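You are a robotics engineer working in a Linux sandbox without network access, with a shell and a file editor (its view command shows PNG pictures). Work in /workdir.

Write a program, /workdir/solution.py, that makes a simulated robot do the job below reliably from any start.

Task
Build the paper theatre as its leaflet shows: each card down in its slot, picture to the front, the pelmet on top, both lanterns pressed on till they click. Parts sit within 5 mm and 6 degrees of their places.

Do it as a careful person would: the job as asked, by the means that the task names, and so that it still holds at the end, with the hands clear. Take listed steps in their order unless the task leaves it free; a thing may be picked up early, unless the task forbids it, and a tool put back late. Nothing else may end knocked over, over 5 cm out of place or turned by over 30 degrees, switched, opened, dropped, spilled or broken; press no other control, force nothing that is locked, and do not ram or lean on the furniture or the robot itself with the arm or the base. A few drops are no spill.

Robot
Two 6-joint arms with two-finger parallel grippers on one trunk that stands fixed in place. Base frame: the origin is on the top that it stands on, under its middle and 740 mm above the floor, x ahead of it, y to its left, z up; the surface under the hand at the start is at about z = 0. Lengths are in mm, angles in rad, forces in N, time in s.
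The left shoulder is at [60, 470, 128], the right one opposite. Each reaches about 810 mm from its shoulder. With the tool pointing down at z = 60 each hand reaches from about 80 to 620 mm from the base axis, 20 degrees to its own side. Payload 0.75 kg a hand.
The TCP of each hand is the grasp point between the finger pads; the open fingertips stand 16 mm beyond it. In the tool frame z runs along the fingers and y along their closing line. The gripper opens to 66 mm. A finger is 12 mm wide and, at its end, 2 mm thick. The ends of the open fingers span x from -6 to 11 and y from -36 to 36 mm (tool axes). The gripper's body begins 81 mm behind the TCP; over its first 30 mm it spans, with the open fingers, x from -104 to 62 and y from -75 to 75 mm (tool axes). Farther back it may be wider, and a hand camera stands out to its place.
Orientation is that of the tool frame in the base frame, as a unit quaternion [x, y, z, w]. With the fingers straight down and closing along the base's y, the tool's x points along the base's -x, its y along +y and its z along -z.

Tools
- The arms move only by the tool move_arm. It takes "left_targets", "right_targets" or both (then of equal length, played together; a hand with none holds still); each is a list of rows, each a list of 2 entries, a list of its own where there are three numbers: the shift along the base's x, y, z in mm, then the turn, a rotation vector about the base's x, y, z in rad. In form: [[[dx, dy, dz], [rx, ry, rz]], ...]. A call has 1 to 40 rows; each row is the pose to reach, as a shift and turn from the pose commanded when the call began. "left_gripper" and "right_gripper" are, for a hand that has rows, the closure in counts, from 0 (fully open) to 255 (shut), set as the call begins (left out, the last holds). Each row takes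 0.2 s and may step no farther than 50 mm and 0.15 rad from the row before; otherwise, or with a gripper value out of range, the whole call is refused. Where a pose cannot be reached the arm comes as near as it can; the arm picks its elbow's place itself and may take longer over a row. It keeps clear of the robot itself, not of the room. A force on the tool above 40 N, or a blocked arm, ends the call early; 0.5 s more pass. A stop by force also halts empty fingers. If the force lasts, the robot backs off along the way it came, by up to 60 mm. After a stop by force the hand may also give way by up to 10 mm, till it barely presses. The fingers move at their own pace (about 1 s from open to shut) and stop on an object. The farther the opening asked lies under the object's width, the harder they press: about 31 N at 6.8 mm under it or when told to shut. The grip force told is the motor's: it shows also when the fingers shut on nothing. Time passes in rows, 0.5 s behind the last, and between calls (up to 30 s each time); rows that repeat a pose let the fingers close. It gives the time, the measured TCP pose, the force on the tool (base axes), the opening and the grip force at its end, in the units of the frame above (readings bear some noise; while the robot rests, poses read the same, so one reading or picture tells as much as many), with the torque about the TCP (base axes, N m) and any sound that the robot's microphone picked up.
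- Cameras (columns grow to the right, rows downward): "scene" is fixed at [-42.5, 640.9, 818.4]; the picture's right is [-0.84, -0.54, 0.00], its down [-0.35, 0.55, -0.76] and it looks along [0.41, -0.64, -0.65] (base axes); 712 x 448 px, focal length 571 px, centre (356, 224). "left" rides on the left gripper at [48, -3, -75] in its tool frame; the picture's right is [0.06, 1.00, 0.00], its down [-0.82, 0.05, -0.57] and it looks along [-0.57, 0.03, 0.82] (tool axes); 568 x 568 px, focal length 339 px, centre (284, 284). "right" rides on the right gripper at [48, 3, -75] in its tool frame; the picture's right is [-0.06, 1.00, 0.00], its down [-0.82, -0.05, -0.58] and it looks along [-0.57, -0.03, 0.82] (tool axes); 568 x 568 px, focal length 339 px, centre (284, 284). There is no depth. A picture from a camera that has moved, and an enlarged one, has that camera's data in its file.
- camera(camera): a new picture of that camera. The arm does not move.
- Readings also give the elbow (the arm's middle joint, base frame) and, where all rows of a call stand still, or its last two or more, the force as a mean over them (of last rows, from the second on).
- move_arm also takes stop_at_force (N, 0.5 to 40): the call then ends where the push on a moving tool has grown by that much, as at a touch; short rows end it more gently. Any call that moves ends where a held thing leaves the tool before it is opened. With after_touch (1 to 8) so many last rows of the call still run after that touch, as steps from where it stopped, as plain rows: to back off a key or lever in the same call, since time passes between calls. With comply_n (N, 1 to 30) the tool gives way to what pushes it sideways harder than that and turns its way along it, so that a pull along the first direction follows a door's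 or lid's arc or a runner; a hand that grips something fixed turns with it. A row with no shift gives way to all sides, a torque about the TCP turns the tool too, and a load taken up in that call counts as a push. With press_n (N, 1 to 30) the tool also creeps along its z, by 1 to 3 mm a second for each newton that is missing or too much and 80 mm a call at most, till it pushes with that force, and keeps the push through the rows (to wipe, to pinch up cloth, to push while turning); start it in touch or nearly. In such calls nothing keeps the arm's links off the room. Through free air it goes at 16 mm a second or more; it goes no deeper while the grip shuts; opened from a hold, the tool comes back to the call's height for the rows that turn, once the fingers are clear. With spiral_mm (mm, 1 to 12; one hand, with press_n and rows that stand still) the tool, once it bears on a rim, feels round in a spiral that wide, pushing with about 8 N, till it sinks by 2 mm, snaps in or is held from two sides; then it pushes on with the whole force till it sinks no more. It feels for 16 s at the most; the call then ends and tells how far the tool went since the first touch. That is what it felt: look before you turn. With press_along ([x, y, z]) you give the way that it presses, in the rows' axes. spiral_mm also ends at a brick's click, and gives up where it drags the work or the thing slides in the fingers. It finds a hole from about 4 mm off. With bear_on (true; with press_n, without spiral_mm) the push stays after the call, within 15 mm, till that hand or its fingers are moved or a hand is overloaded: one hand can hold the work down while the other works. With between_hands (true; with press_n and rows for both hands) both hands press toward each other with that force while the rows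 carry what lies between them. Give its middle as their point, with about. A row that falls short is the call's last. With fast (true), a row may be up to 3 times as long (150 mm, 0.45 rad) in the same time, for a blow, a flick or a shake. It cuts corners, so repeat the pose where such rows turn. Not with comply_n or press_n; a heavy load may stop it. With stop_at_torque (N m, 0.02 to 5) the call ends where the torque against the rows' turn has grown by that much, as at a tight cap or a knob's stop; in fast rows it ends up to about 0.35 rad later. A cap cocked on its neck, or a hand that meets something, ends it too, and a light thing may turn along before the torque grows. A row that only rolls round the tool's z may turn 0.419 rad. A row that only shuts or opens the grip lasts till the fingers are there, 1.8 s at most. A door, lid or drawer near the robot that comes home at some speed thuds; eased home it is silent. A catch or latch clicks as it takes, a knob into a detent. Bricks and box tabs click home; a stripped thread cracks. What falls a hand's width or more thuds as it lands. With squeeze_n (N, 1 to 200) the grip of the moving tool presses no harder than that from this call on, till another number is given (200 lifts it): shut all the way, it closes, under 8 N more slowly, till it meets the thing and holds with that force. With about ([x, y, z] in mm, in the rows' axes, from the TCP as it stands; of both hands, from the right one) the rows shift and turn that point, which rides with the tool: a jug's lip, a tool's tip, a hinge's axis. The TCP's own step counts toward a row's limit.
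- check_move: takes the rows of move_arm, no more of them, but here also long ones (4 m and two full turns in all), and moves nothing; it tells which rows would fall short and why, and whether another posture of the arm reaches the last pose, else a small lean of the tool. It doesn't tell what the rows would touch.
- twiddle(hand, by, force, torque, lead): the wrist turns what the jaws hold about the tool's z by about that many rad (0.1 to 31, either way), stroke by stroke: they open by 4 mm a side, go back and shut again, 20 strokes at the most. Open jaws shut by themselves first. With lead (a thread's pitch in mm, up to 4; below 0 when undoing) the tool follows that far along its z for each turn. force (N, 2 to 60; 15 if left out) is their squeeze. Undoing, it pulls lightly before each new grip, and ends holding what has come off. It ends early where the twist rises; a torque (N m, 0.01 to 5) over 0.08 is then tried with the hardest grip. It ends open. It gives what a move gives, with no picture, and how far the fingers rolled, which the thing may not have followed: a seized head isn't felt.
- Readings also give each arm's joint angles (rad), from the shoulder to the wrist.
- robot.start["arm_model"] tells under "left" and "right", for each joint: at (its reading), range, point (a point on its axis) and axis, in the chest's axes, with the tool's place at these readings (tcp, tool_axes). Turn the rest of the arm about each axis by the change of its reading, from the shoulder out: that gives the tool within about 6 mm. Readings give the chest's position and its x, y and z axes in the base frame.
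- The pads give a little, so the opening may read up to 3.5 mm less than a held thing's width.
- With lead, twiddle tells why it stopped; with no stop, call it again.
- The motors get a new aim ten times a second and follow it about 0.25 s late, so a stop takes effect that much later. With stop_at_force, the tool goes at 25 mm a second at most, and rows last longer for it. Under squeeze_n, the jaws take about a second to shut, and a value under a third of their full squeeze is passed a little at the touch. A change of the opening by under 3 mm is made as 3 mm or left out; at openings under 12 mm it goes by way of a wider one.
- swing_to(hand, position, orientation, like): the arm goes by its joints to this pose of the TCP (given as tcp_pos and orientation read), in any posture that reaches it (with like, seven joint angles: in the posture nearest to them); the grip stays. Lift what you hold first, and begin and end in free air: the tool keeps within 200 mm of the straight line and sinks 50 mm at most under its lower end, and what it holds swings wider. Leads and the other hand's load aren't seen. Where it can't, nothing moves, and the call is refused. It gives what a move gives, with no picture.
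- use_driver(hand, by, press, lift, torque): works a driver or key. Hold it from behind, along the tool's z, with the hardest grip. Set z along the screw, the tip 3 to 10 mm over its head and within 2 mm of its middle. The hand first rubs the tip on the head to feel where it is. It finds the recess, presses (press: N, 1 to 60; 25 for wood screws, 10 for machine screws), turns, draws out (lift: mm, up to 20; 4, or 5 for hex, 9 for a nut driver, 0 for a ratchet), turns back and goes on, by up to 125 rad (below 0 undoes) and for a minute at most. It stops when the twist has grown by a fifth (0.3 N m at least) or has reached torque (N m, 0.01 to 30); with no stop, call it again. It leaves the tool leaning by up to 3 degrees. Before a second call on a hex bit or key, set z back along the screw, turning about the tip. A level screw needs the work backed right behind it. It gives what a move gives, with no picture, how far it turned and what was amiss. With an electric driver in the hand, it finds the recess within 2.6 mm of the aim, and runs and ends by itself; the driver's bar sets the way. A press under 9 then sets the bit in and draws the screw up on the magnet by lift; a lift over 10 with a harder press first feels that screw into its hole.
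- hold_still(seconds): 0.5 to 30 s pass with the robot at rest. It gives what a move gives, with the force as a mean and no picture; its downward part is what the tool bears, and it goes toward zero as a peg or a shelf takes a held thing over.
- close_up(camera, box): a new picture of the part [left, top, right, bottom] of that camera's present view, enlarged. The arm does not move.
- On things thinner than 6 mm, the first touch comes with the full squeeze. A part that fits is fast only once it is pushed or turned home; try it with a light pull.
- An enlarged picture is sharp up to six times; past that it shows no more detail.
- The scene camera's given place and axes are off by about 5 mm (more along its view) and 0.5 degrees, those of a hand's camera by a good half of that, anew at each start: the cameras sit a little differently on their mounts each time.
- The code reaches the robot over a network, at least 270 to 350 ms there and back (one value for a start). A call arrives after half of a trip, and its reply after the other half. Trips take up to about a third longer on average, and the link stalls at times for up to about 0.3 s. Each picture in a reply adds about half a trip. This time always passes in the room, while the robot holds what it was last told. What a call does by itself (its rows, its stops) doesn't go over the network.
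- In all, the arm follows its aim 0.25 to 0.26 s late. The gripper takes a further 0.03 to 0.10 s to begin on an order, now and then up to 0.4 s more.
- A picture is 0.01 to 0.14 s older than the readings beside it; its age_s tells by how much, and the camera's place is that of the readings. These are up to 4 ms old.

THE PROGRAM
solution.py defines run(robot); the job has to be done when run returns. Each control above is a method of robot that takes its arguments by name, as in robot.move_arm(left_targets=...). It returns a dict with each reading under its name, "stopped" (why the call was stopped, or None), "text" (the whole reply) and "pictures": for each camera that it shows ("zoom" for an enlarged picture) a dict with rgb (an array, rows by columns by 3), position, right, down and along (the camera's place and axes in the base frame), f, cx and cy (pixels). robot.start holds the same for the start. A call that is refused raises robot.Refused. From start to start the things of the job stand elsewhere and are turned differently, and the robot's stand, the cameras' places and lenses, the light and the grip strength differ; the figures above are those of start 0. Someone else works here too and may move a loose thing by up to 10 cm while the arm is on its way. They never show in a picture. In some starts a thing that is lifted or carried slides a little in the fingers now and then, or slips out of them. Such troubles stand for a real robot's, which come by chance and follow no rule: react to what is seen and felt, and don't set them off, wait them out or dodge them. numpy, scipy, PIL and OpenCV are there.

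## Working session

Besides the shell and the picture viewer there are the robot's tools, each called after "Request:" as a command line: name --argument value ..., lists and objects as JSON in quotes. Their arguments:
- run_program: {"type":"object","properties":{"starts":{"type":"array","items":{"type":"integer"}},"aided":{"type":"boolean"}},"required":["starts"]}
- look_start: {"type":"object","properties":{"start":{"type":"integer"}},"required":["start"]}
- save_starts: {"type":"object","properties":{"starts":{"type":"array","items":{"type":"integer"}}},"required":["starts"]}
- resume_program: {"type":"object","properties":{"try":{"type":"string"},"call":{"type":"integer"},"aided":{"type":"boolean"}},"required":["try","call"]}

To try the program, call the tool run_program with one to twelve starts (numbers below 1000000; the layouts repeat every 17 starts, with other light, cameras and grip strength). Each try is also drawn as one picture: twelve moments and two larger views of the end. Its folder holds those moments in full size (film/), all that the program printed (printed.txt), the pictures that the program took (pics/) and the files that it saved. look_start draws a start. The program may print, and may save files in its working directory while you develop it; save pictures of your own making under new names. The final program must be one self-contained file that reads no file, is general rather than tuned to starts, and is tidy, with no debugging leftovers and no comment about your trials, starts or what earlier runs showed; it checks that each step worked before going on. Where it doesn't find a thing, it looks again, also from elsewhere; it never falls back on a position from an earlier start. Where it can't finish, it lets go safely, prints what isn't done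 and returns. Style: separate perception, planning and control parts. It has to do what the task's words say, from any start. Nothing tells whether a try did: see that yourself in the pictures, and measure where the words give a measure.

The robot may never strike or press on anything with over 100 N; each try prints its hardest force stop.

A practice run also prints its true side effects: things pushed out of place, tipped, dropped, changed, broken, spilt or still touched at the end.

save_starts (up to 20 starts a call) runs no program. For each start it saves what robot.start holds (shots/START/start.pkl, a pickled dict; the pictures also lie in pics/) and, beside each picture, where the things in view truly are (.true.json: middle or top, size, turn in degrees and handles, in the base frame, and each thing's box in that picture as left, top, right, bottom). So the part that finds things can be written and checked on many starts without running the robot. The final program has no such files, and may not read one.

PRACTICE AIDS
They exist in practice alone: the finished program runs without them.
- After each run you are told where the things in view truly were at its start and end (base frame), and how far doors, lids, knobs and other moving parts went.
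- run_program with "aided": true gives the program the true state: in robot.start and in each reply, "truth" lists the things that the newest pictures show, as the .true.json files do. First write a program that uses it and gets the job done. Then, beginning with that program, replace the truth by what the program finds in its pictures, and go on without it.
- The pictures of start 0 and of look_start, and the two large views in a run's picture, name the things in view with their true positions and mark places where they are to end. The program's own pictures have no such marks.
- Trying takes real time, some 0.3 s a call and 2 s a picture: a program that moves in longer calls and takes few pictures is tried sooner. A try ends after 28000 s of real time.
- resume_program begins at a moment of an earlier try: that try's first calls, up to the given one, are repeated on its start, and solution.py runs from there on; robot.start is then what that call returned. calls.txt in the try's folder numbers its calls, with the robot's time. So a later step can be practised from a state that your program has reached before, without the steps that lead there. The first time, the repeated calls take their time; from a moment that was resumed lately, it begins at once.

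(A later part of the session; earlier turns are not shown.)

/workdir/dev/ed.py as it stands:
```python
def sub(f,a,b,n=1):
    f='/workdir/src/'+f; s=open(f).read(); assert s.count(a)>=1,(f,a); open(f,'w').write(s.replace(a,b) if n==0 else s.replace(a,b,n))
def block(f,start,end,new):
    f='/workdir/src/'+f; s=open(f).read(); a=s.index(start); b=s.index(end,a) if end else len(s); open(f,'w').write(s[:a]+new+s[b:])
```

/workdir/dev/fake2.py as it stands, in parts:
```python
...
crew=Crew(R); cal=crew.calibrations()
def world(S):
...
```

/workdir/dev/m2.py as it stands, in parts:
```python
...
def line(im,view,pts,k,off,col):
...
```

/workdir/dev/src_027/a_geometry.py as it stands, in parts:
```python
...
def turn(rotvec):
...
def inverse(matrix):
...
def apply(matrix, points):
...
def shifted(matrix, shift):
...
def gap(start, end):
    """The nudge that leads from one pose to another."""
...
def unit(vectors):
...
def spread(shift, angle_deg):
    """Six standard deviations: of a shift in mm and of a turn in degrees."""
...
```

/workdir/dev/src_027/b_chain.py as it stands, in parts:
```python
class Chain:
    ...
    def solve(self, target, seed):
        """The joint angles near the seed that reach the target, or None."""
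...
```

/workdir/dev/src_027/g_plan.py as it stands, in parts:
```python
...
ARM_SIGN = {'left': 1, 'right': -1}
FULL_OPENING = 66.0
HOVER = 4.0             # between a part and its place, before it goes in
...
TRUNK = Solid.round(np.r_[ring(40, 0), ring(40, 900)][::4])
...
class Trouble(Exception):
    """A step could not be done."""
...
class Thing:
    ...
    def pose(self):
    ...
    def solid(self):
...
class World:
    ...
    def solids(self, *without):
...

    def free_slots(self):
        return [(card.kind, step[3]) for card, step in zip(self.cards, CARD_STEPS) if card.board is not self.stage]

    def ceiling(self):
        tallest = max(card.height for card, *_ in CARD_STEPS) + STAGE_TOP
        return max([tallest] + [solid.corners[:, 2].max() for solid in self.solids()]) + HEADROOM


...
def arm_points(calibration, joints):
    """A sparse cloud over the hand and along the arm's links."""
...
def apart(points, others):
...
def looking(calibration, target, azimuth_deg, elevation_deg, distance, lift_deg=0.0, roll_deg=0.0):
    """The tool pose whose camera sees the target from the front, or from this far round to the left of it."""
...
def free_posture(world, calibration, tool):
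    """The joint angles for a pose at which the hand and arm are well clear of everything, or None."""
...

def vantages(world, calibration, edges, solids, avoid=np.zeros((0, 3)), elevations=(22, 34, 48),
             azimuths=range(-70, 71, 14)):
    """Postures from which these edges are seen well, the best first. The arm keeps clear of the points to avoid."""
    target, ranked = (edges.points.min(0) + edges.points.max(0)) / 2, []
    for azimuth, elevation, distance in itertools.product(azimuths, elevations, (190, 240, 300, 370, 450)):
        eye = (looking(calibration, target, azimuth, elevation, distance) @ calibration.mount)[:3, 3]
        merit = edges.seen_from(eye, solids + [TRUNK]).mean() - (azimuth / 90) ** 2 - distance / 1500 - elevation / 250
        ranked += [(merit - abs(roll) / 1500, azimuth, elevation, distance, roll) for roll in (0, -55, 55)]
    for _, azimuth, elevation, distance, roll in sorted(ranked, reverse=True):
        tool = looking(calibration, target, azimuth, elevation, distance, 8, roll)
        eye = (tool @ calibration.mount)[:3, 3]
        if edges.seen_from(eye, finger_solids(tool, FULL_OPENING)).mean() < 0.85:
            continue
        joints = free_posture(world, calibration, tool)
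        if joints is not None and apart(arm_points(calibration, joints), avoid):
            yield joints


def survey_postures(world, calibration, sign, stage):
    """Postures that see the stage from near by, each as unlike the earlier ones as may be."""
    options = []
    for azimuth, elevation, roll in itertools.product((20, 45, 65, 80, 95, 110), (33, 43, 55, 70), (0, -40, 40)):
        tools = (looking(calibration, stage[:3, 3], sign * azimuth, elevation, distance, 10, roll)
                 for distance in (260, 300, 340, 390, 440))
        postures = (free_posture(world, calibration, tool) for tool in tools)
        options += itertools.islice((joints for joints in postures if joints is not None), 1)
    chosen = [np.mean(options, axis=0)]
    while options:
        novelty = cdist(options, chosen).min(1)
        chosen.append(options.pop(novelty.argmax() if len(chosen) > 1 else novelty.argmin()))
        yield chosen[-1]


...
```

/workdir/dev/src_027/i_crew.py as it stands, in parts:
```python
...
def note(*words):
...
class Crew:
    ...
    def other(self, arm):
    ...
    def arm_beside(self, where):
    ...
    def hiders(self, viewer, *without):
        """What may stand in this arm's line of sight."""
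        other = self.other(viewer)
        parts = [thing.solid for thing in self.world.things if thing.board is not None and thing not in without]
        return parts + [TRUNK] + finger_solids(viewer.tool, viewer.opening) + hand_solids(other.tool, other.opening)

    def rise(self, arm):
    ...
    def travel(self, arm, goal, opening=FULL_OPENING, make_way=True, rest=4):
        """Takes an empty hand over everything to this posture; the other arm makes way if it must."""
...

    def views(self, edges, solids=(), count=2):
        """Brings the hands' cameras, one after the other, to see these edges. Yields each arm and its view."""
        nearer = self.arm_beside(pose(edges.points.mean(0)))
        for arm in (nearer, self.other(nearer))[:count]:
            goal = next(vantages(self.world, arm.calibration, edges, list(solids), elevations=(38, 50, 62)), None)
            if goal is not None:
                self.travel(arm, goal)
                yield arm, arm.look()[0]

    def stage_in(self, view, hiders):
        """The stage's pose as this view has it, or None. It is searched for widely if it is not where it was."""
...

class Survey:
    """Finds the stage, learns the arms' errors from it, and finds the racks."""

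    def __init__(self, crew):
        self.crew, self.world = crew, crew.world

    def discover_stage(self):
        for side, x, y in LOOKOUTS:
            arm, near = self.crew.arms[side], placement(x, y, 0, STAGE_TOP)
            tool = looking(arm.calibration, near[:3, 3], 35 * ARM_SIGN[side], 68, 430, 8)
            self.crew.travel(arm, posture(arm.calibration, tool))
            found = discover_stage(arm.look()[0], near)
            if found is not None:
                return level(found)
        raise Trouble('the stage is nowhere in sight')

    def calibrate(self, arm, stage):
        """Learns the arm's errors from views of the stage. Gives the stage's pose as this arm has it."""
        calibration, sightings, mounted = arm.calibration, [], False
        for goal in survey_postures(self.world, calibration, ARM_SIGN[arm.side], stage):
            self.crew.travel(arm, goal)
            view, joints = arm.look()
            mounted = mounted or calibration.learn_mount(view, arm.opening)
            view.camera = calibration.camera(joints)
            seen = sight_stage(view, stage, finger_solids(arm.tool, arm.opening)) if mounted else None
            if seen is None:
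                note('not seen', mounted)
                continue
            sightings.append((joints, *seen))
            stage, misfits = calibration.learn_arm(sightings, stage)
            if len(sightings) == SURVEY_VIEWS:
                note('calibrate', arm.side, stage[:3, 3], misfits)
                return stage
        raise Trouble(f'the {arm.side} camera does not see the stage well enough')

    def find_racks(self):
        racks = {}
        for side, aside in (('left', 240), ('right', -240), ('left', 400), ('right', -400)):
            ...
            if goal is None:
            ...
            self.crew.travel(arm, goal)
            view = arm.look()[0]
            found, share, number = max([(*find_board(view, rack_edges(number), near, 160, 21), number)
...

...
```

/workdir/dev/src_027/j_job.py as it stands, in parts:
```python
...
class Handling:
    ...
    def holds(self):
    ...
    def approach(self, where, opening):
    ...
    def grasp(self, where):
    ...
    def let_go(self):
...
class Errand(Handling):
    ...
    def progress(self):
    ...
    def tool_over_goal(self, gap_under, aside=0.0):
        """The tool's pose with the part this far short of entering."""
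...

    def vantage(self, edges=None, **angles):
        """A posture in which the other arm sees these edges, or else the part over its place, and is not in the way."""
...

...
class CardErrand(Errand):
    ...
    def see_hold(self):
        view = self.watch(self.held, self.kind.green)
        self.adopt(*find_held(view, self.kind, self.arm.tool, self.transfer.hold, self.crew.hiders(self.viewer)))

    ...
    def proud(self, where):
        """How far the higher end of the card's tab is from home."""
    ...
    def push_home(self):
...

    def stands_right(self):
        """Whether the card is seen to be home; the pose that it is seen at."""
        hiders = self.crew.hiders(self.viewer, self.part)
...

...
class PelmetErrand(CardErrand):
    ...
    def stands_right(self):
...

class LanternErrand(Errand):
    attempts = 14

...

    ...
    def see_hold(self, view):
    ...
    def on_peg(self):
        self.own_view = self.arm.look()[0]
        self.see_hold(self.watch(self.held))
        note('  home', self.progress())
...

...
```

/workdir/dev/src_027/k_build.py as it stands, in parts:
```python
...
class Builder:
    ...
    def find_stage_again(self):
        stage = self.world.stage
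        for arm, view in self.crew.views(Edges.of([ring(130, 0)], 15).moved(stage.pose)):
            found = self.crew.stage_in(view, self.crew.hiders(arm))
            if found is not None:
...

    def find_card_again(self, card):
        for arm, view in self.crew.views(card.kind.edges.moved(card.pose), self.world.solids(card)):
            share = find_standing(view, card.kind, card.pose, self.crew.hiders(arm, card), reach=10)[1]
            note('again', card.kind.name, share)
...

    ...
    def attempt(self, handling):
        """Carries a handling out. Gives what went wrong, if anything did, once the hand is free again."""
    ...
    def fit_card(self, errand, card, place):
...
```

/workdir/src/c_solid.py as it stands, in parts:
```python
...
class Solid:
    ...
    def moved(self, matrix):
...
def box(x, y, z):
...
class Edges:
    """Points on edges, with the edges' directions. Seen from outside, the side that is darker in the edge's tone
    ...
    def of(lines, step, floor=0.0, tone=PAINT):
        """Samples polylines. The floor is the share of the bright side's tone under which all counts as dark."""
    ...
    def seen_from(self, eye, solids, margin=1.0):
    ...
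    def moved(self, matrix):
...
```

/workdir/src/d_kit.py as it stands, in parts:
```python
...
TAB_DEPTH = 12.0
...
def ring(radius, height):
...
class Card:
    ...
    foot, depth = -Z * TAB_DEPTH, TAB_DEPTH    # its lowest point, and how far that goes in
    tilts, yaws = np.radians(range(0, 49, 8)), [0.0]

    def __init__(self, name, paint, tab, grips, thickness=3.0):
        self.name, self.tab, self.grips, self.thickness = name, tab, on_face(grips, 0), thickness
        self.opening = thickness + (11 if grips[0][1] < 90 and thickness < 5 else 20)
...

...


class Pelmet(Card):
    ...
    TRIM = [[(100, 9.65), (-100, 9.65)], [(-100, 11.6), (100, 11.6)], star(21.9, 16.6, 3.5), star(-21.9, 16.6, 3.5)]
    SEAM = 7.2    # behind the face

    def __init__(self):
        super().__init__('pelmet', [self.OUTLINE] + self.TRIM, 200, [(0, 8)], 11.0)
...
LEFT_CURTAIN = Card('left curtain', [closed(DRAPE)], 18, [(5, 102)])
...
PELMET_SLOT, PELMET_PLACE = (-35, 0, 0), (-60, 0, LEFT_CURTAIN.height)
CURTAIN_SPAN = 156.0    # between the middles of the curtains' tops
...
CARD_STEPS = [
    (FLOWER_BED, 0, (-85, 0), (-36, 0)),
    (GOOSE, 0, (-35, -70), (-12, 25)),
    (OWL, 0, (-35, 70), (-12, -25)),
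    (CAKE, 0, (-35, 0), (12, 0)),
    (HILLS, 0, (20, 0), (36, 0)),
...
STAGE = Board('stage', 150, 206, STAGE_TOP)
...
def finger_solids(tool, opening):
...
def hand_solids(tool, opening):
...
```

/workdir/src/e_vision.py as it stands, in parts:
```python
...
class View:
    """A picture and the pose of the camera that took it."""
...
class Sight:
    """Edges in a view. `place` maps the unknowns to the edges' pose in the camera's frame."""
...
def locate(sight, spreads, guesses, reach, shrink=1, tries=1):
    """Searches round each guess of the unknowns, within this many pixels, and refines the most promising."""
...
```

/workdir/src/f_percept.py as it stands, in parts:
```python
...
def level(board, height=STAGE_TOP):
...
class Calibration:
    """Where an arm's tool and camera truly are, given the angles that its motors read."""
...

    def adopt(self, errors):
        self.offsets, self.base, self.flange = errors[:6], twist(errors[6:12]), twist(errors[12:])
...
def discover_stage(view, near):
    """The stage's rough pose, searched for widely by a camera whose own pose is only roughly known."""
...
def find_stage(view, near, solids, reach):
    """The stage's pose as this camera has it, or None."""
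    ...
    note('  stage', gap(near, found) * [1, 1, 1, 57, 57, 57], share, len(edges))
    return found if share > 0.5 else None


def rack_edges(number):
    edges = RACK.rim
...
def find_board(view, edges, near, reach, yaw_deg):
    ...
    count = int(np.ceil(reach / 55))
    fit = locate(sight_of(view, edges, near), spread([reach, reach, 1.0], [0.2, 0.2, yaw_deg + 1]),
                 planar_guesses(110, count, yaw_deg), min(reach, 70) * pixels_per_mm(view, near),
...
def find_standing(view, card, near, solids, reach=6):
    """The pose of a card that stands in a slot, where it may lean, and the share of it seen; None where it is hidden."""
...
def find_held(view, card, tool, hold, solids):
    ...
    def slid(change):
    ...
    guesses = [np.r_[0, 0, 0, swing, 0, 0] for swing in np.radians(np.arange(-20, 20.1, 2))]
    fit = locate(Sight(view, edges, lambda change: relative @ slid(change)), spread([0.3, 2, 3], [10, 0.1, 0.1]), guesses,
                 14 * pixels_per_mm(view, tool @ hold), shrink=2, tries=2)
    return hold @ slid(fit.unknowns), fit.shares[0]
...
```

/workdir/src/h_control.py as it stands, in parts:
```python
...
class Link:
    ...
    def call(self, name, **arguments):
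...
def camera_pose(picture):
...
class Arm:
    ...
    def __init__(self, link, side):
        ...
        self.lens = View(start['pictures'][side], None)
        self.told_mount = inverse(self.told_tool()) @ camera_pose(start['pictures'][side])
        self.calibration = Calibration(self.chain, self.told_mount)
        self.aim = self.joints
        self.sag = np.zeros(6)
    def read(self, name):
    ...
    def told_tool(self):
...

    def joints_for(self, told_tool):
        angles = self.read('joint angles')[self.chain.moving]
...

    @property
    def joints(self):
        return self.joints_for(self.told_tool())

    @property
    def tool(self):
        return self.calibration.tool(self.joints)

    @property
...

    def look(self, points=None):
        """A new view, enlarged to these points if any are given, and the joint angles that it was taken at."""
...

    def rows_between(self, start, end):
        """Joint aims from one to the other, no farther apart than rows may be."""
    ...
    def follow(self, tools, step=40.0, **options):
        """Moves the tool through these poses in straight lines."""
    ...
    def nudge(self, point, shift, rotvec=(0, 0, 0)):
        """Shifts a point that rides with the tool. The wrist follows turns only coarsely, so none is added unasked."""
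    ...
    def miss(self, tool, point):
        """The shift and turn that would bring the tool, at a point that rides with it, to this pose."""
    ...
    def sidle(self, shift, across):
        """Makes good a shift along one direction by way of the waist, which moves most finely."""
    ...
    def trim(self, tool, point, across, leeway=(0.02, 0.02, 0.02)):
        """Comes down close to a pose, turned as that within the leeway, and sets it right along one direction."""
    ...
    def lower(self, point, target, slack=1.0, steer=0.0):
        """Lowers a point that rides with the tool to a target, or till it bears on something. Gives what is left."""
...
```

View /workdir/view/a.png

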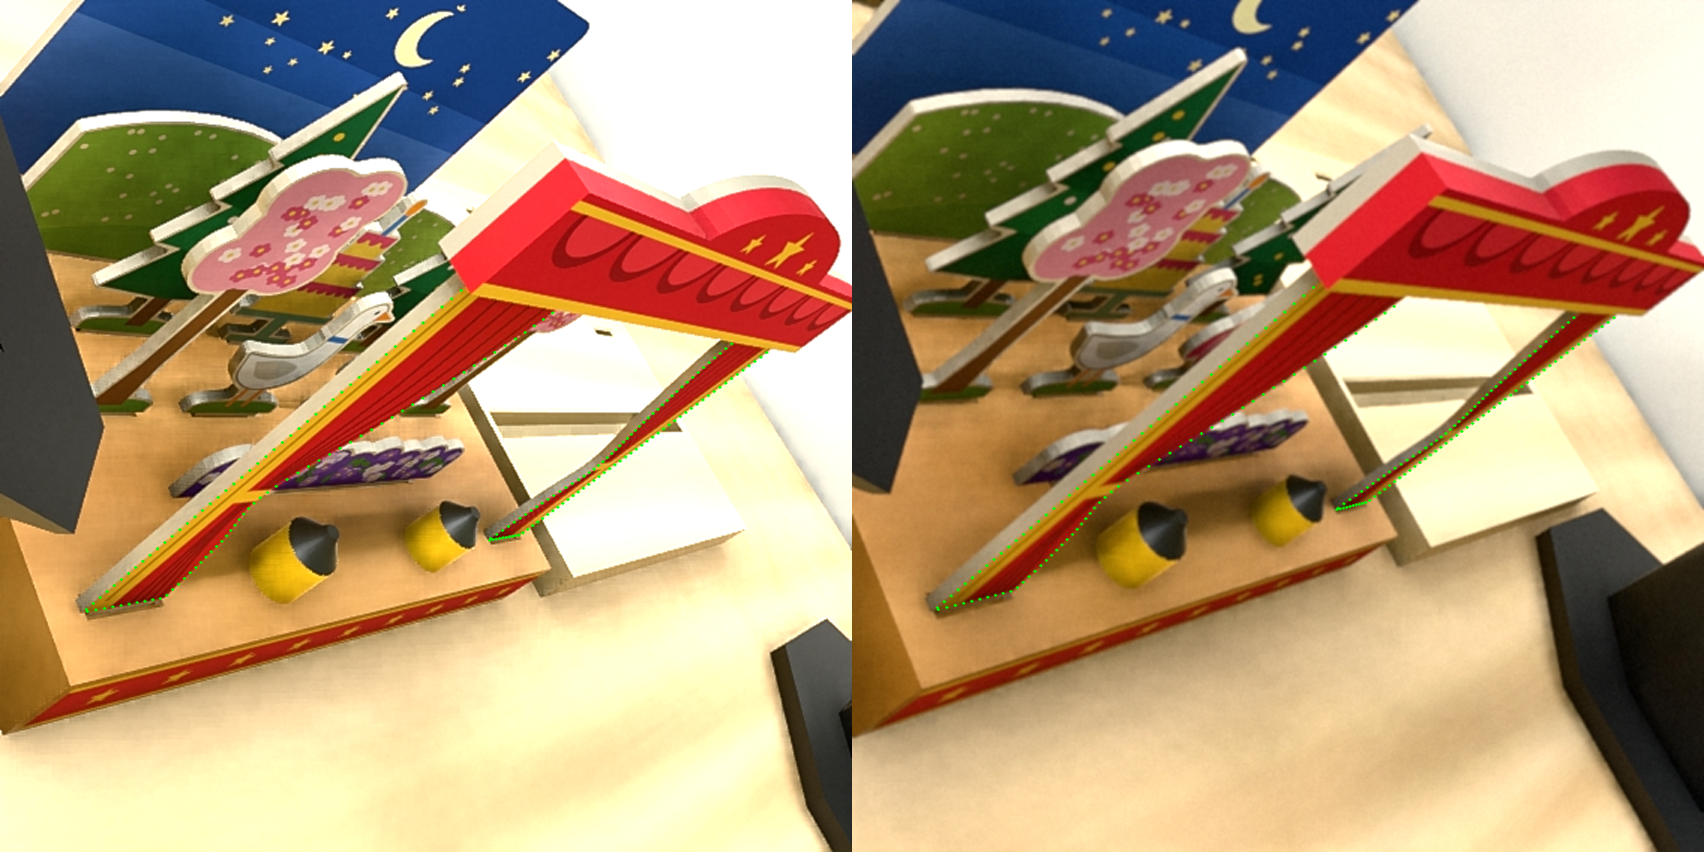

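```bash
cd /workdir && cat > /tmp/e.py <<'E'
exec(open('dev/ed.py').read())
# ---- kit
sub('d_kit.py',"""    tilts, yaws = np.radians(range(0, 49, 8)), [0.0]

""","""    tilts, yaws = np.radians(range(0, 49, 8)), [0.0]
    slip = spread([0.3, 2, 3], [10, 0.1, 0.1])    # how far from where it is thought to be it may sit in the fingers

""")
sub('d_kit.py',"    SEAM = 7.2    # behind the face\n","    SEAM = 7.2    # behind the face\n    slip = spread([1.5, 2, 3], [10, 0.5, 0.5])\n")
sub('f_percept.py',"""    fit = locate(Sight(view, edges, lambda change: relative @ slid(change)), spread([0.3, 2, 3], [10, 0.1, 0.1]), guesses,
""","""    fit = locate(Sight(view, edges, lambda change: relative @ slid(change)), card.slip, guesses,
""")
sub('f_percept.py',"return found if share > 0.5 else None\n\n\ndef rack","return found if share > (0.55 if reach < 10 else 0.7) else None\n\n\ndef rack")
sub('f_percept.py',"spread([reach, reach, 1.0], [0.2, 0.2, yaw_deg + 1])","spread([reach, reach, 0.4], [0.1, 0.1, yaw_deg + 1])")
# ---- plan
block('g_plan.py',"    def free_slots(self):","    def ceiling(self):","")
block('g_plan.py',"def vantages(","def survey_postures(",'''def vantages(world, calibration, edges, solids, avoid=NOWHERE, framing=NOWHERE, elevations=(22, 34, 48),
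             azimuths=range(-70, 71, 14), clear=0.85):
    """Postures from which these edges are seen well, the best first. The arm keeps clear of the points to avoid,
    and the picture takes in the points to frame."""
    target, ranked = (edges.points.min(0) + edges.points.max(0)) / 2, []
    for azimuth, elevation, distance in itertools.product(azimuths, elevations, (190, 240, 300, 370, 450)):
        eye = (looking(calibration, target, azimuth, elevation, distance) @ calibration.mount)[:3, 3]
        merit = edges.seen_from(eye, solids + [TRUNK]).mean() - (azimuth / 90) ** 2 - distance / 1500 - elevation / 250
        ranked += [(merit - abs(roll) / 1500, azimuth, elevation, distance, roll) for roll in (0, -55, 55)]
    for _, azimuth, elevation, distance, roll in sorted(ranked, reverse=True):
        tool = looking(calibration, target, azimuth, elevation, distance, 8, roll)
        camera = tool @ calibration.mount
        framed = apply(inverse(camera), framing)
        if (edges.seen_from(camera[:3, 3], finger_solids(tool, FULL_OPENING)).mean() < clear
                or (np.abs(framed[:, :2]) > FIELD * framed[:, 2:]).any()):
            continue
        joints = free_posture(world, calibration, tool)
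        if joints is not None and apart(arm_points(calibration, joints), avoid):
            yield joints


''')
sub('g_plan.py',"TRUNK = ","FIELD = 0.8             # the tangent of half a hand camera's field of view\nNOWHERE = np.zeros((0, 3))\nTRUNK = ")
# ---- control
block('h_control.py',"    def look(self, points=None):","    def rows_between(",'''    def look(self, points=None, margin=20.0):
        """A new view, enlarged to these points if any are given."""
        camera = self.calibration.camera(self.joints)
        if points is None:
            return View(self.link.call('camera', camera=self.side)['pictures'][self.side], camera)
        pixels = self.lens.pixels(apply(inverse(camera), points + margin * unit(points - points.mean(0))))
        half = np.clip(np.ptp(pixels, axis=0).max() / 2, self.lens.size[0] / 10, self.lens.size[0] / 2)
        middle = np.clip((pixels.min(0) + pixels.max(0)) / 2, half, self.lens.size - half)
        corners = [int(value) for value in np.r_[middle - half, middle + half]]
        return View(self.link.call('close_up', camera=self.side, box=corners)['pictures']['zoom'], camera)

''')
block('h_control.py',"    def joints_for(self, told_tool):","    @property\n    def tool(self):",'''    @property
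    def joints(self):
        """The joint angles, worked out from the tool's pose, which is read more finely."""
        angles = self.read('joint angles')[self.chain.moving]
        solved = self.chain.solve(self.told_tool(), angles)
        return angles if solved is None else solved

''')
sub('h_control.py',"""        self.told_mount = inverse(self.told_tool()) @ camera_pose(start['pictures'][side])
        self.calibration = Calibration(self.chain, self.told_mount)
""","""        self.calibration = Calibration(self.chain, inverse(self.told_tool()) @ camera_pose(start['pictures'][side]))
""")
# ---- crew
sub('i_crew.py',"""        parts = [thing.solid for thing in self.world.things if thing.board is not None and thing not in without]
        return parts + [TRUNK] + finger_solids(viewer.tool, viewer.opening) + hand_solids(other.tool, other.opening)
""","""        return (self.world.solids(self.world.stage, *without) + [TRUNK] + finger_solids(viewer.tool, viewer.opening)
                + hand_solids(other.tool, other.opening))
""")
block('i_crew.py',"    def views(self, edges","class Survey:",'''    def viewers(self, edges, solids=()):
        """Brings the hands' cameras, one after the other, to see these edges. Yields each arm."""
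        nearer = self.arm_beside(pose(edges.points.mean(0)))
        for arm in (nearer, self.other(nearer)):
            goal = next(vantages(self.world, arm.calibration, edges, list(solids), elevations=(38, 50, 62)), None)
            if goal is not None:
                self.travel(arm, goal)
                yield arm

    def stage_seen(self, arm, hiders):
        """The stage's pose as this arm's camera has it, or None. It is searched for widely if it has been moved."""
        stage = self.world.stage
        found = find_stage(arm.look(stage.solid.corners, 10), stage.pose, hiders, 6)
        return find_stage(arm.look(), stage.pose, hiders, 110) if found is None else found


''')
sub('i_crew.py',"discover_stage(arm.look()[0], near)","discover_stage(arm.look(), near)")
sub('i_crew.py',"view, joints = arm.look()","view, joints = arm.look(), arm.joints")
sub('i_crew.py',"view = arm.look()[0]","view = arm.look()")
# ---- job
sub('j_job.py',".look()[0]",".look()",0)
sub('k_build.py',".look()[0]",".look()",0)
sub('k_build.py',"""        for arm, view in self.crew.views(Edges.of([ring(130, 0)], 15).moved(stage.pose)):
            found = self.crew.stage_in(view, self.crew.hiders(arm))""","""        for arm in self.crew.viewers(Edges.of([ring(130, 0)], 15).moved(stage.pose)):
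            found = self.crew.stage_seen(arm, self.crew.hiders(arm))""")
sub('k_build.py',"""        for arm, view in self.crew.views(card.kind.edges.moved(card.pose), self.world.solids(card)):
""","""        for arm in self.crew.viewers(card.kind.edges.moved(card.pose), self.world.solids(card, card.board)):
            view = arm.look(card.solid.corners, 40)
""")
block('j_job.py',"    def vantage(self, edges=None","    def adopt(",'''    def vantage(self, edges=None, **demands):
        """A posture in which the other arm sees the stage and these edges, or else the part over its place."""
        hover = self.tool_over_goal(HOVER)
        hiders = self.world.solids(self.part, self.world.stage) + hand_solids(hover, self.kind.thickness)
        edges = edges or self.kind.edges.moved(hover @ self.transfer.hold)
        avoid = np.r_[self.transfer.placing, apply(hover @ self.transfer.hold, self.kind.solid.corners)]
        stage = apply(self.stage, STAGE.rim.points)
        for joints in vantages(self.world, self.viewer.calibration, edges, hiders, avoid, stage, **demands):
            return joints
        raise Trouble(f'the place of the {self.kind.name} cannot be watched')

    def watch(self, where):
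        """The other camera's view, enlarged round the part at this pose."""
        view = self.viewer.look(apply(where, self.kind.solid.corners))
        view.camera = self.tie @ view.camera
        return view

    def hiders(self, viewer, *without):
        return self.crew.hiders(viewer, *without) + [self.kind.solid.moved(self.held)] * self.holds()

    def see_stage(self):
        """Finds the stage with the watching arm's camera."""
        if np.abs(self.viewer.joints - self.post).max() > 0.1:
            self.crew.travel(self.viewer, self.post, make_way=False)
        found, before = self.crew.stage_seen(self.viewer, self.hiders(self.viewer)), self.world.stage.pose
        if found is None:
            raise Trouble('the stage is not seen')
        self.watched, self.world.stage.local = found, level(found)
        if np.linalg.norm(gap(before, found)[:2]) > 20:
            raise Trouble('the stage has been moved')
        self.adopt_stage(level(found))

    def confirm_stage(self):
        """Finds the stage with the carrying arm's own camera, if that sees enough of it."""
        self.own_view = self.arm.look()
        found = find_stage(self.own_view, self.stage, self.hiders(self.arm), 4)
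        if found is not None:
            self.adopt_stage(found)

    def adopt_stage(self, stage):
        self.stage, self.tie = stage, stage @ inverse(self.watched)

''')
sub('j_job.py',"self.watch(self.held, self.kind.green)","self.watch(self.held)")
block('j_job.py',"    def stands_right(self):\n        \"\"\"Whether the card is seen","class LanternErrand",'''    def seen_standing(self):
        """The pose that the card is seen at, and whether it is home there."""
        hiders = self.crew.hiders(self.viewer, self.part)
        found, share = find_standing(self.watch(self.goal), self.kind, self.goal, hiders)
        note('placed', self.kind.name, gap(self.goal, found) * [1, 1, 1, 57, 57, 57], share)
        return found, share is None or (share > 0.4 and self.proud(found) < 4.5)

    def settle(self):
        self.push_home()

    def finish(self):
        """Lets go, and settles the card again if it is not seen to be home."""
        for tries_left in (3, 2, 1, 0):
            self.let_go()
            found, home = self.seen_standing()
            if home:
                return
            if tries_left:
                self.approach(found, self.kind.opening)
                self.grasp(found)
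                self.settle()
        raise Trouble(f'the {self.kind.name} does not stay in its place')


class PelmetErrand(CardErrand):
    """A curtain stands upright or leans as far as its slot lets it, so the pelmet is brought to where their tops are.
    On upright curtains it is top-heavy: it is left with a slight twist, which takes up the play in their slots."""
    attempts = 10
    TWIST = 0.05

    def __init__(self, crew, part, place):
        self.curtains = crew.world.cards[-2:]
        self.sideways = 0.0    # what the ends that did not go on tell about where the pelmet should be
        super().__init__(crew, part, place)

    def vantage(self):
        left, right = (curtain.kind.edges.moved(curtain.pose) for curtain in self.curtains)
        azimuths = ARM_SIGN[self.viewer.side] * np.array([70, 76])
        edges = left + right + self.kind.rim.moved(self.goal @ pose(Z * 18))
        return super().vantage(edges, azimuths=azimuths, elevations=(25, 33, 42), clear=0.97)

    def curtain_tops(self):
        """Looks along the curtains. Gives how far the top of each stands behind its slot."""
        self.see_stage()
        corners = np.vstack([curtain.solid.corners for curtain in self.curtains])
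        view, tops = self.viewer.look(corners, 15), []
        for curtain in self.curtains:
            near, top = self.watched @ curtain.local, curtain.kind.grips[0] + Z * 20
            found, share = find_standing(view, curtain.kind, near, self.hiders(self.viewer, curtain), reach=2)
            note('  curtain', gap(near, found) * [1, 1, 1, 57, 57, 57], share)
            if not share or share < 0.5:
                raise Trouble('a curtain is not seen in its slot')
            tops.append(apply(inverse(near) @ found, top)[0])
        note('  tops', np.array(tops))
        return np.array(tops)

    def sweep(self, reach):
        """Tips the curtains back with the pelmet's rear face, till their tops have come this far."""
        arm, foot = self.arm, self.foot
        before = self.tool_over_goal(8, -20)
        arm.follow([before], step=10)
        arm.lower(foot, apply(self.mouth, [-19, 0, -5]), steer=0.6)
        for _ in range(8):
            left = reach - (self.kind.thickness + LEFT_CURTAIN.thickness) / 2 - self.progress()[0]
            if left < 0.4:
                break
            arm.nudge(foot, self.mouth[:3, :3] @ [min(0.8 * left + 0.3, 6), -0.5 * self.progress()[1], 0])
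        note('  swept', self.progress())
        arm.follow([shifted(arm.tool, -8 * self.mouth[:3, 0]), before], step=6, free=False)

    def measure(self):
        """Finds the pelmet in the hand and the curtains' tops, and brings those into line."""
        self.place = pose(PELMET_PLACE)
        self.see_stage()
        self.arm.follow([self.tool_over_goal(HOVER + 12, -12)], step=15, rest=3)
        self.see_hold()
        left, right = self.curtain_tops()
        for reach in (3.8, 4.6, 5.4):
            if abs(left - right) > 1.2:
                self.sweep(reach)
                left, right = self.curtain_tops()
        self.place = pose(PELMET_PLACE + X * (left + right) / 2 + Y * self.sideways, turn(Z * (right - left) / CURTAIN_SPAN))
        self.arm.follow([self.tool_over_goal(HOVER + 8)], step=15, rest=3)
        self.see_hold()

    def ends(self):
        """How far above the curtains' tops the pelmet's underside is, at the left and at the right."""
        self.see_hold()
        heights = apply(inverse(self.mouth) @ self.held, self.kind.foot + box([0], [94, -94], [0]))[:, 2]
        note('  ends', heights, self.progress())
        return heights

    def enter(self, attempt):
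        """Lowers the pelmet a little over both curtains, and if both ends go on, the rest of the way."""
        arm, foot, mouth = self.arm, self.foot, self.mouth
        aside = (0, 0, 0, -0.6, 0.6)[attempt % 5]
        arm.trim(self.tool_over_goal(3, aside), foot, mouth[:3, 0], leeway=(0.012, 0.02, 0.007))
        note('AT', self.progress(), arm.miss(self.tool_over_goal(3), foot)[3:] * 57)
        arm.lower(foot, apply(mouth, [aside, 0, -4.5]), slack=0.5, steer=0.3)
        left, right = self.ends()
        if max(left, right) > -2:
            if min(left, right) < -3:
                self.sideways = np.clip(self.sideways + np.sign(left - right), -2, 2)
            return False
        self.settle()
        return max(self.ends()) < 4 - TAB_DEPTH

    def settle(self):
        """Pushes the pelmet home, sets the curtains upright with it and twists it."""
        arm = self.arm
        self.push_home()
        self.place = pose(PELMET_PLACE)
        for _ in range(4):
            lean = self.progress()[0]
            if abs(lean) > 0.8:
                arm.sidle(-lean, self.mouth[:3, 0])
        for _ in range(3):
            arm.nudge(self.foot, self.mouth[:3, :3] @ (self.progress() * [-0.7, 0, 0]), Z * self.TWIST / 3)
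            note('  twist', self.progress(), gap(self.goal, self.held)[3:] * 57, arm.read('contact_force'))

    def seen_standing(self):
        self.crew.link.call('hold_still', seconds=5)
        left, right = self.curtain_tops()
        near = self.goal @ pose(X * (left + right) / 2, turn(Z * (right - left) / CURTAIN_SPAN))
        found, share = find_standing(self.watch(near), self.kind, near, self.crew.hiders(self.viewer, self.part))
        note('placed', self.kind.name, gap(self.goal, found) * [1, 1, 1, 57, 57, 57], share)
        return found, bool(share) and share > 0.5 and self.proud(found) < 4.5 and abs(left + right) / 2 < 3.5


''')
E
python3 /tmp/e.py && cat > dev/x6.py <<'E'
def _steps(self):
    return [(card.name, lambda i=i, slot=slot: self.fit_card(CardErrand, self.world.cards[i], [*slot, 0]))
            for i, (card, _, _, slot) in list(enumerate(CARD_STEPS))[-2:]] + [('pelmet', lambda: _pelmet(self))]


def _pelmet(self):
    errand = PelmetErrand(self.crew, self.world.pelmet, pose(PELMET_PLACE))
    fault = self.attempt(errand)
    for _ in range(2):
        self.crew.link.call('hold_still', seconds=30)
        errand.seen_standing()


Builder.steps = _steps
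E
python3 dev/build.py dev/x6.py && python3 dev/undefined.py; cat dev/fake3.py | head -40
```

```text
2180 lines
unused local eye in seen_from
unused local margin in seen_from
unused local x in on_face
unused local eye in edges_from
unused local x in slot_rim
unused local y in slot_rim
unused local half in slot_rim
unused local opening in finger_edges
unused local tool in finger_solids
unused local opening in finger_solids
unused local values in misses
unused local yaw_deg in planar_guesses
unused local heights in planar_guesses
unused local point in floor_at
unused local without in solids
unused local skin in swept
unused local step in swept
unused local ceiling in route
unused local merit in vantages
unused local room in clearings
unused local others in clearings
unused local self in rows_between
unused local origin in send
unused local at in nudge
unused local words in note
unused local view in find_racks
unused local taken in spot_lantern
unused local self in attempt
unused local fault in _pelmet
undefined _after in run
longest line 142 18 over 120
"""Dry run of all the errands' plans with perfect arms"""
exec(open('/workdir/dev/fake2.py').read().split("if __name__")[0])
for S in ((299,-160),(299,-110),(299,-60),(249,-60),(249,-110),(249,-160)):
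    w=world(S); crew.world=w; print(S)
    for peg in PEGS: w.things.append(Thing(LANTERN,pose([*peg,0]),w.stage))
    for p,place,E in [(p,[*st_[3],0],CardErrand) for p,st_ in zip(w.cards,CARD_STEPS)]+[(w.pelmet,PELMET_PLACE,PelmetErrand)]:
        t0=time.time()
        try:
            e=E(crew,p,pose(place)); t=e.transfer; c=cal[t.side]
            room=[access(w,c,t.tool(x),p,12)[0] for x in (p.pose,e.goal)]
            eye=e.viewer.calibration.camera(e.post)[:3,3]-e.goal[:3,3]
            print(f'   {p.kind.name:14s}{t.side:6s}',describe(t.tool(e.goal)),'h',t.height,'room',np.array(room).round(1),'eye',eye.round(),'%.1f'%(time.time()-t0), (e.viewer.calibration.camera(e.side_post)[:3,3]-e.goal[:3,3]).round() if E is PelmetErrand else '')
        except Trouble as x: print('   TROUBLE',p.kind.name,x)
        p.board,p.local=w.stage,pose(place)
```

```bash
cd /workdir && sed -i "s/, (e.viewer.calibration.camera(e.side_post).*else '')/)/" dev/fake3.py && time python3 dev/fake3.py | cut -c1-150 | grep -E "^\(|TROUBLE|pelmet|sky|curtain|hills|flower"
```

```text
(299, -160)
   flower bed    right  tilt  16 h 77.0 room [4.7 5.4] eye [-235.  346.  194.] 2.0
   hills         right  tilt  24 h 124.5 room [ 5.6 11.7] eye [-196.   49.  266.] 1.2
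   night sky     right  tilt  48 h 155.8 room [11.8 11.7] eye [-151.  134.  298.] 0.8
   left curtain  right  tilt   0 h 174.0 room [11.7 11.9] eye [-186.  159.  245.] 0.9
   right curtain right  tilt   0 h 178.0 room [11.8 11.9] eye [-119.  330.  216.] 2.1
   pelmet        right  tilt   0 h 178.0 room [ 7.8 11.9] eye [-96. 255.  89.] 0.3
(299, -110)
   flower bed    left   tilt  24 h 77.0 room [4.8 3.6] eye [-198. -104.  116.] 1.0
   hills         left   tilt  32 h 124.5 room [10.8 11.8] eye [-250.   -0.  211.] 1.1
   night sky     left   tilt  40 h 155.8 room [11.7 11.8] eye [-250.   -0.  243.] 0.8
   left curtain  right  tilt   8 h 174.0 room [11.7 11.9] eye [-186.  159.  245.] 0.8
   right curtain right  tilt   0 h 178.0 room [11.8 11.9] eye [-235.  354.  246.] 1.6
   pelmet        right  tilt   0 h 178.0 room [ 7.8 11.9] eye [-96. 255.  89.] 0.3
(299, -60)
   flower bed    left   tilt  16 h 77.0 room [5.5 4.9] eye [-221. -117.  193.] 1.2
   hills         left   tilt  24 h 124.5 room [10.8 11.9] eye [-243.  -60.  211.] 1.3
   night sky     left   tilt  24 h 155.8 room [11.7 11.9] eye [-151. -134.  298.] 0.7
   left curtain  right  tilt  16 h 174.0 room [11.7 11.9] eye [-221.  109.  245.] 0.6
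   right curtain right  tilt   0 h 178.0 room [11.8 11.9] eye [-173.  262.  284.] 1.5
   pelmet        right  tilt   0 h 178.0 room [ 7.8 11.9] eye [-96. 255.  89.] 0.3
(249, -60)
   flower bed    left   tilt  16 h 77.0 room [5.5 5.5] eye [-167. -149.  116.] 1.0
   hills         left   tilt   8 h 124.5 room [10.9 11.8] eye [-196.  -49.  266.] 1.2
   night sky     left   tilt  24 h 155.8 room [11.7 11.9] eye [-151. -134.  298.] 0.8
   left curtain  right  tilt  16 h 174.0 room [11.7 11.9] eye [-186.  159.  245.] 0.6
   right curtain right  tilt   0 h 178.0 room [11.8 11.9] eye [-210.  317.  329.] 1.2
   pelmet        right  tilt   0 h 178.0 room [ 7.8 11.9] eye [-96. 255.  89.] 0.3
(249, -110)
   flower bed    left   tilt  24 h 77.0 room [4.8 4.3] eye [-242.  -60.  301.] 1.1
   hills         left   tilt  24 h 124.5 room [10.9 11.7] eye [-243.  -60.  211.] 1.1
   night sky     left   tilt  32 h 155.8 room [11.7 11.9] eye [-250.   -0.  243.] 0.8
   left curtain  right  tilt   0 h 174.0 room [11.8 11.9] eye [-229.  197.  284.] 0.6
   right curtain right  tilt   0 h 178.0 room [11.8 11.9] eye [-119.  330.  216.] 1.4
   pelmet        right  tilt   0 h 178.0 room [ 7.8 11.9] eye [-96. 255.  89.] 0.3
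(249, -160)
   flower bed    right  tilt  16 h 77.0 room [5.2 5.5] eye [-235.  346.  194.] 1.5
   hills         right  tilt  24 h 124.5 room [ 5.7 11.8] eye [-179.   94.  266.] 1.4
   night sky     right  tilt  40 h 155.8 room [11.8 11.7] eye [-151.  134.  298.] 0.8
   left curtain  right  tilt   0 h 174.0 room [11.7 11.9] eye [-173.  247.  284.] 0.8
   right curtain right  tilt   0 h 178.0 room [11.8 11.9] eye [-104.  291.  411.] 1.5
   pelmet        right  tilt   0 h 178.0 room [ 7.8 11.9] eye [-96. 255.  89.] 0.3
real	1m20.894s
user	1m17.748s
sys	0m0.215s
```

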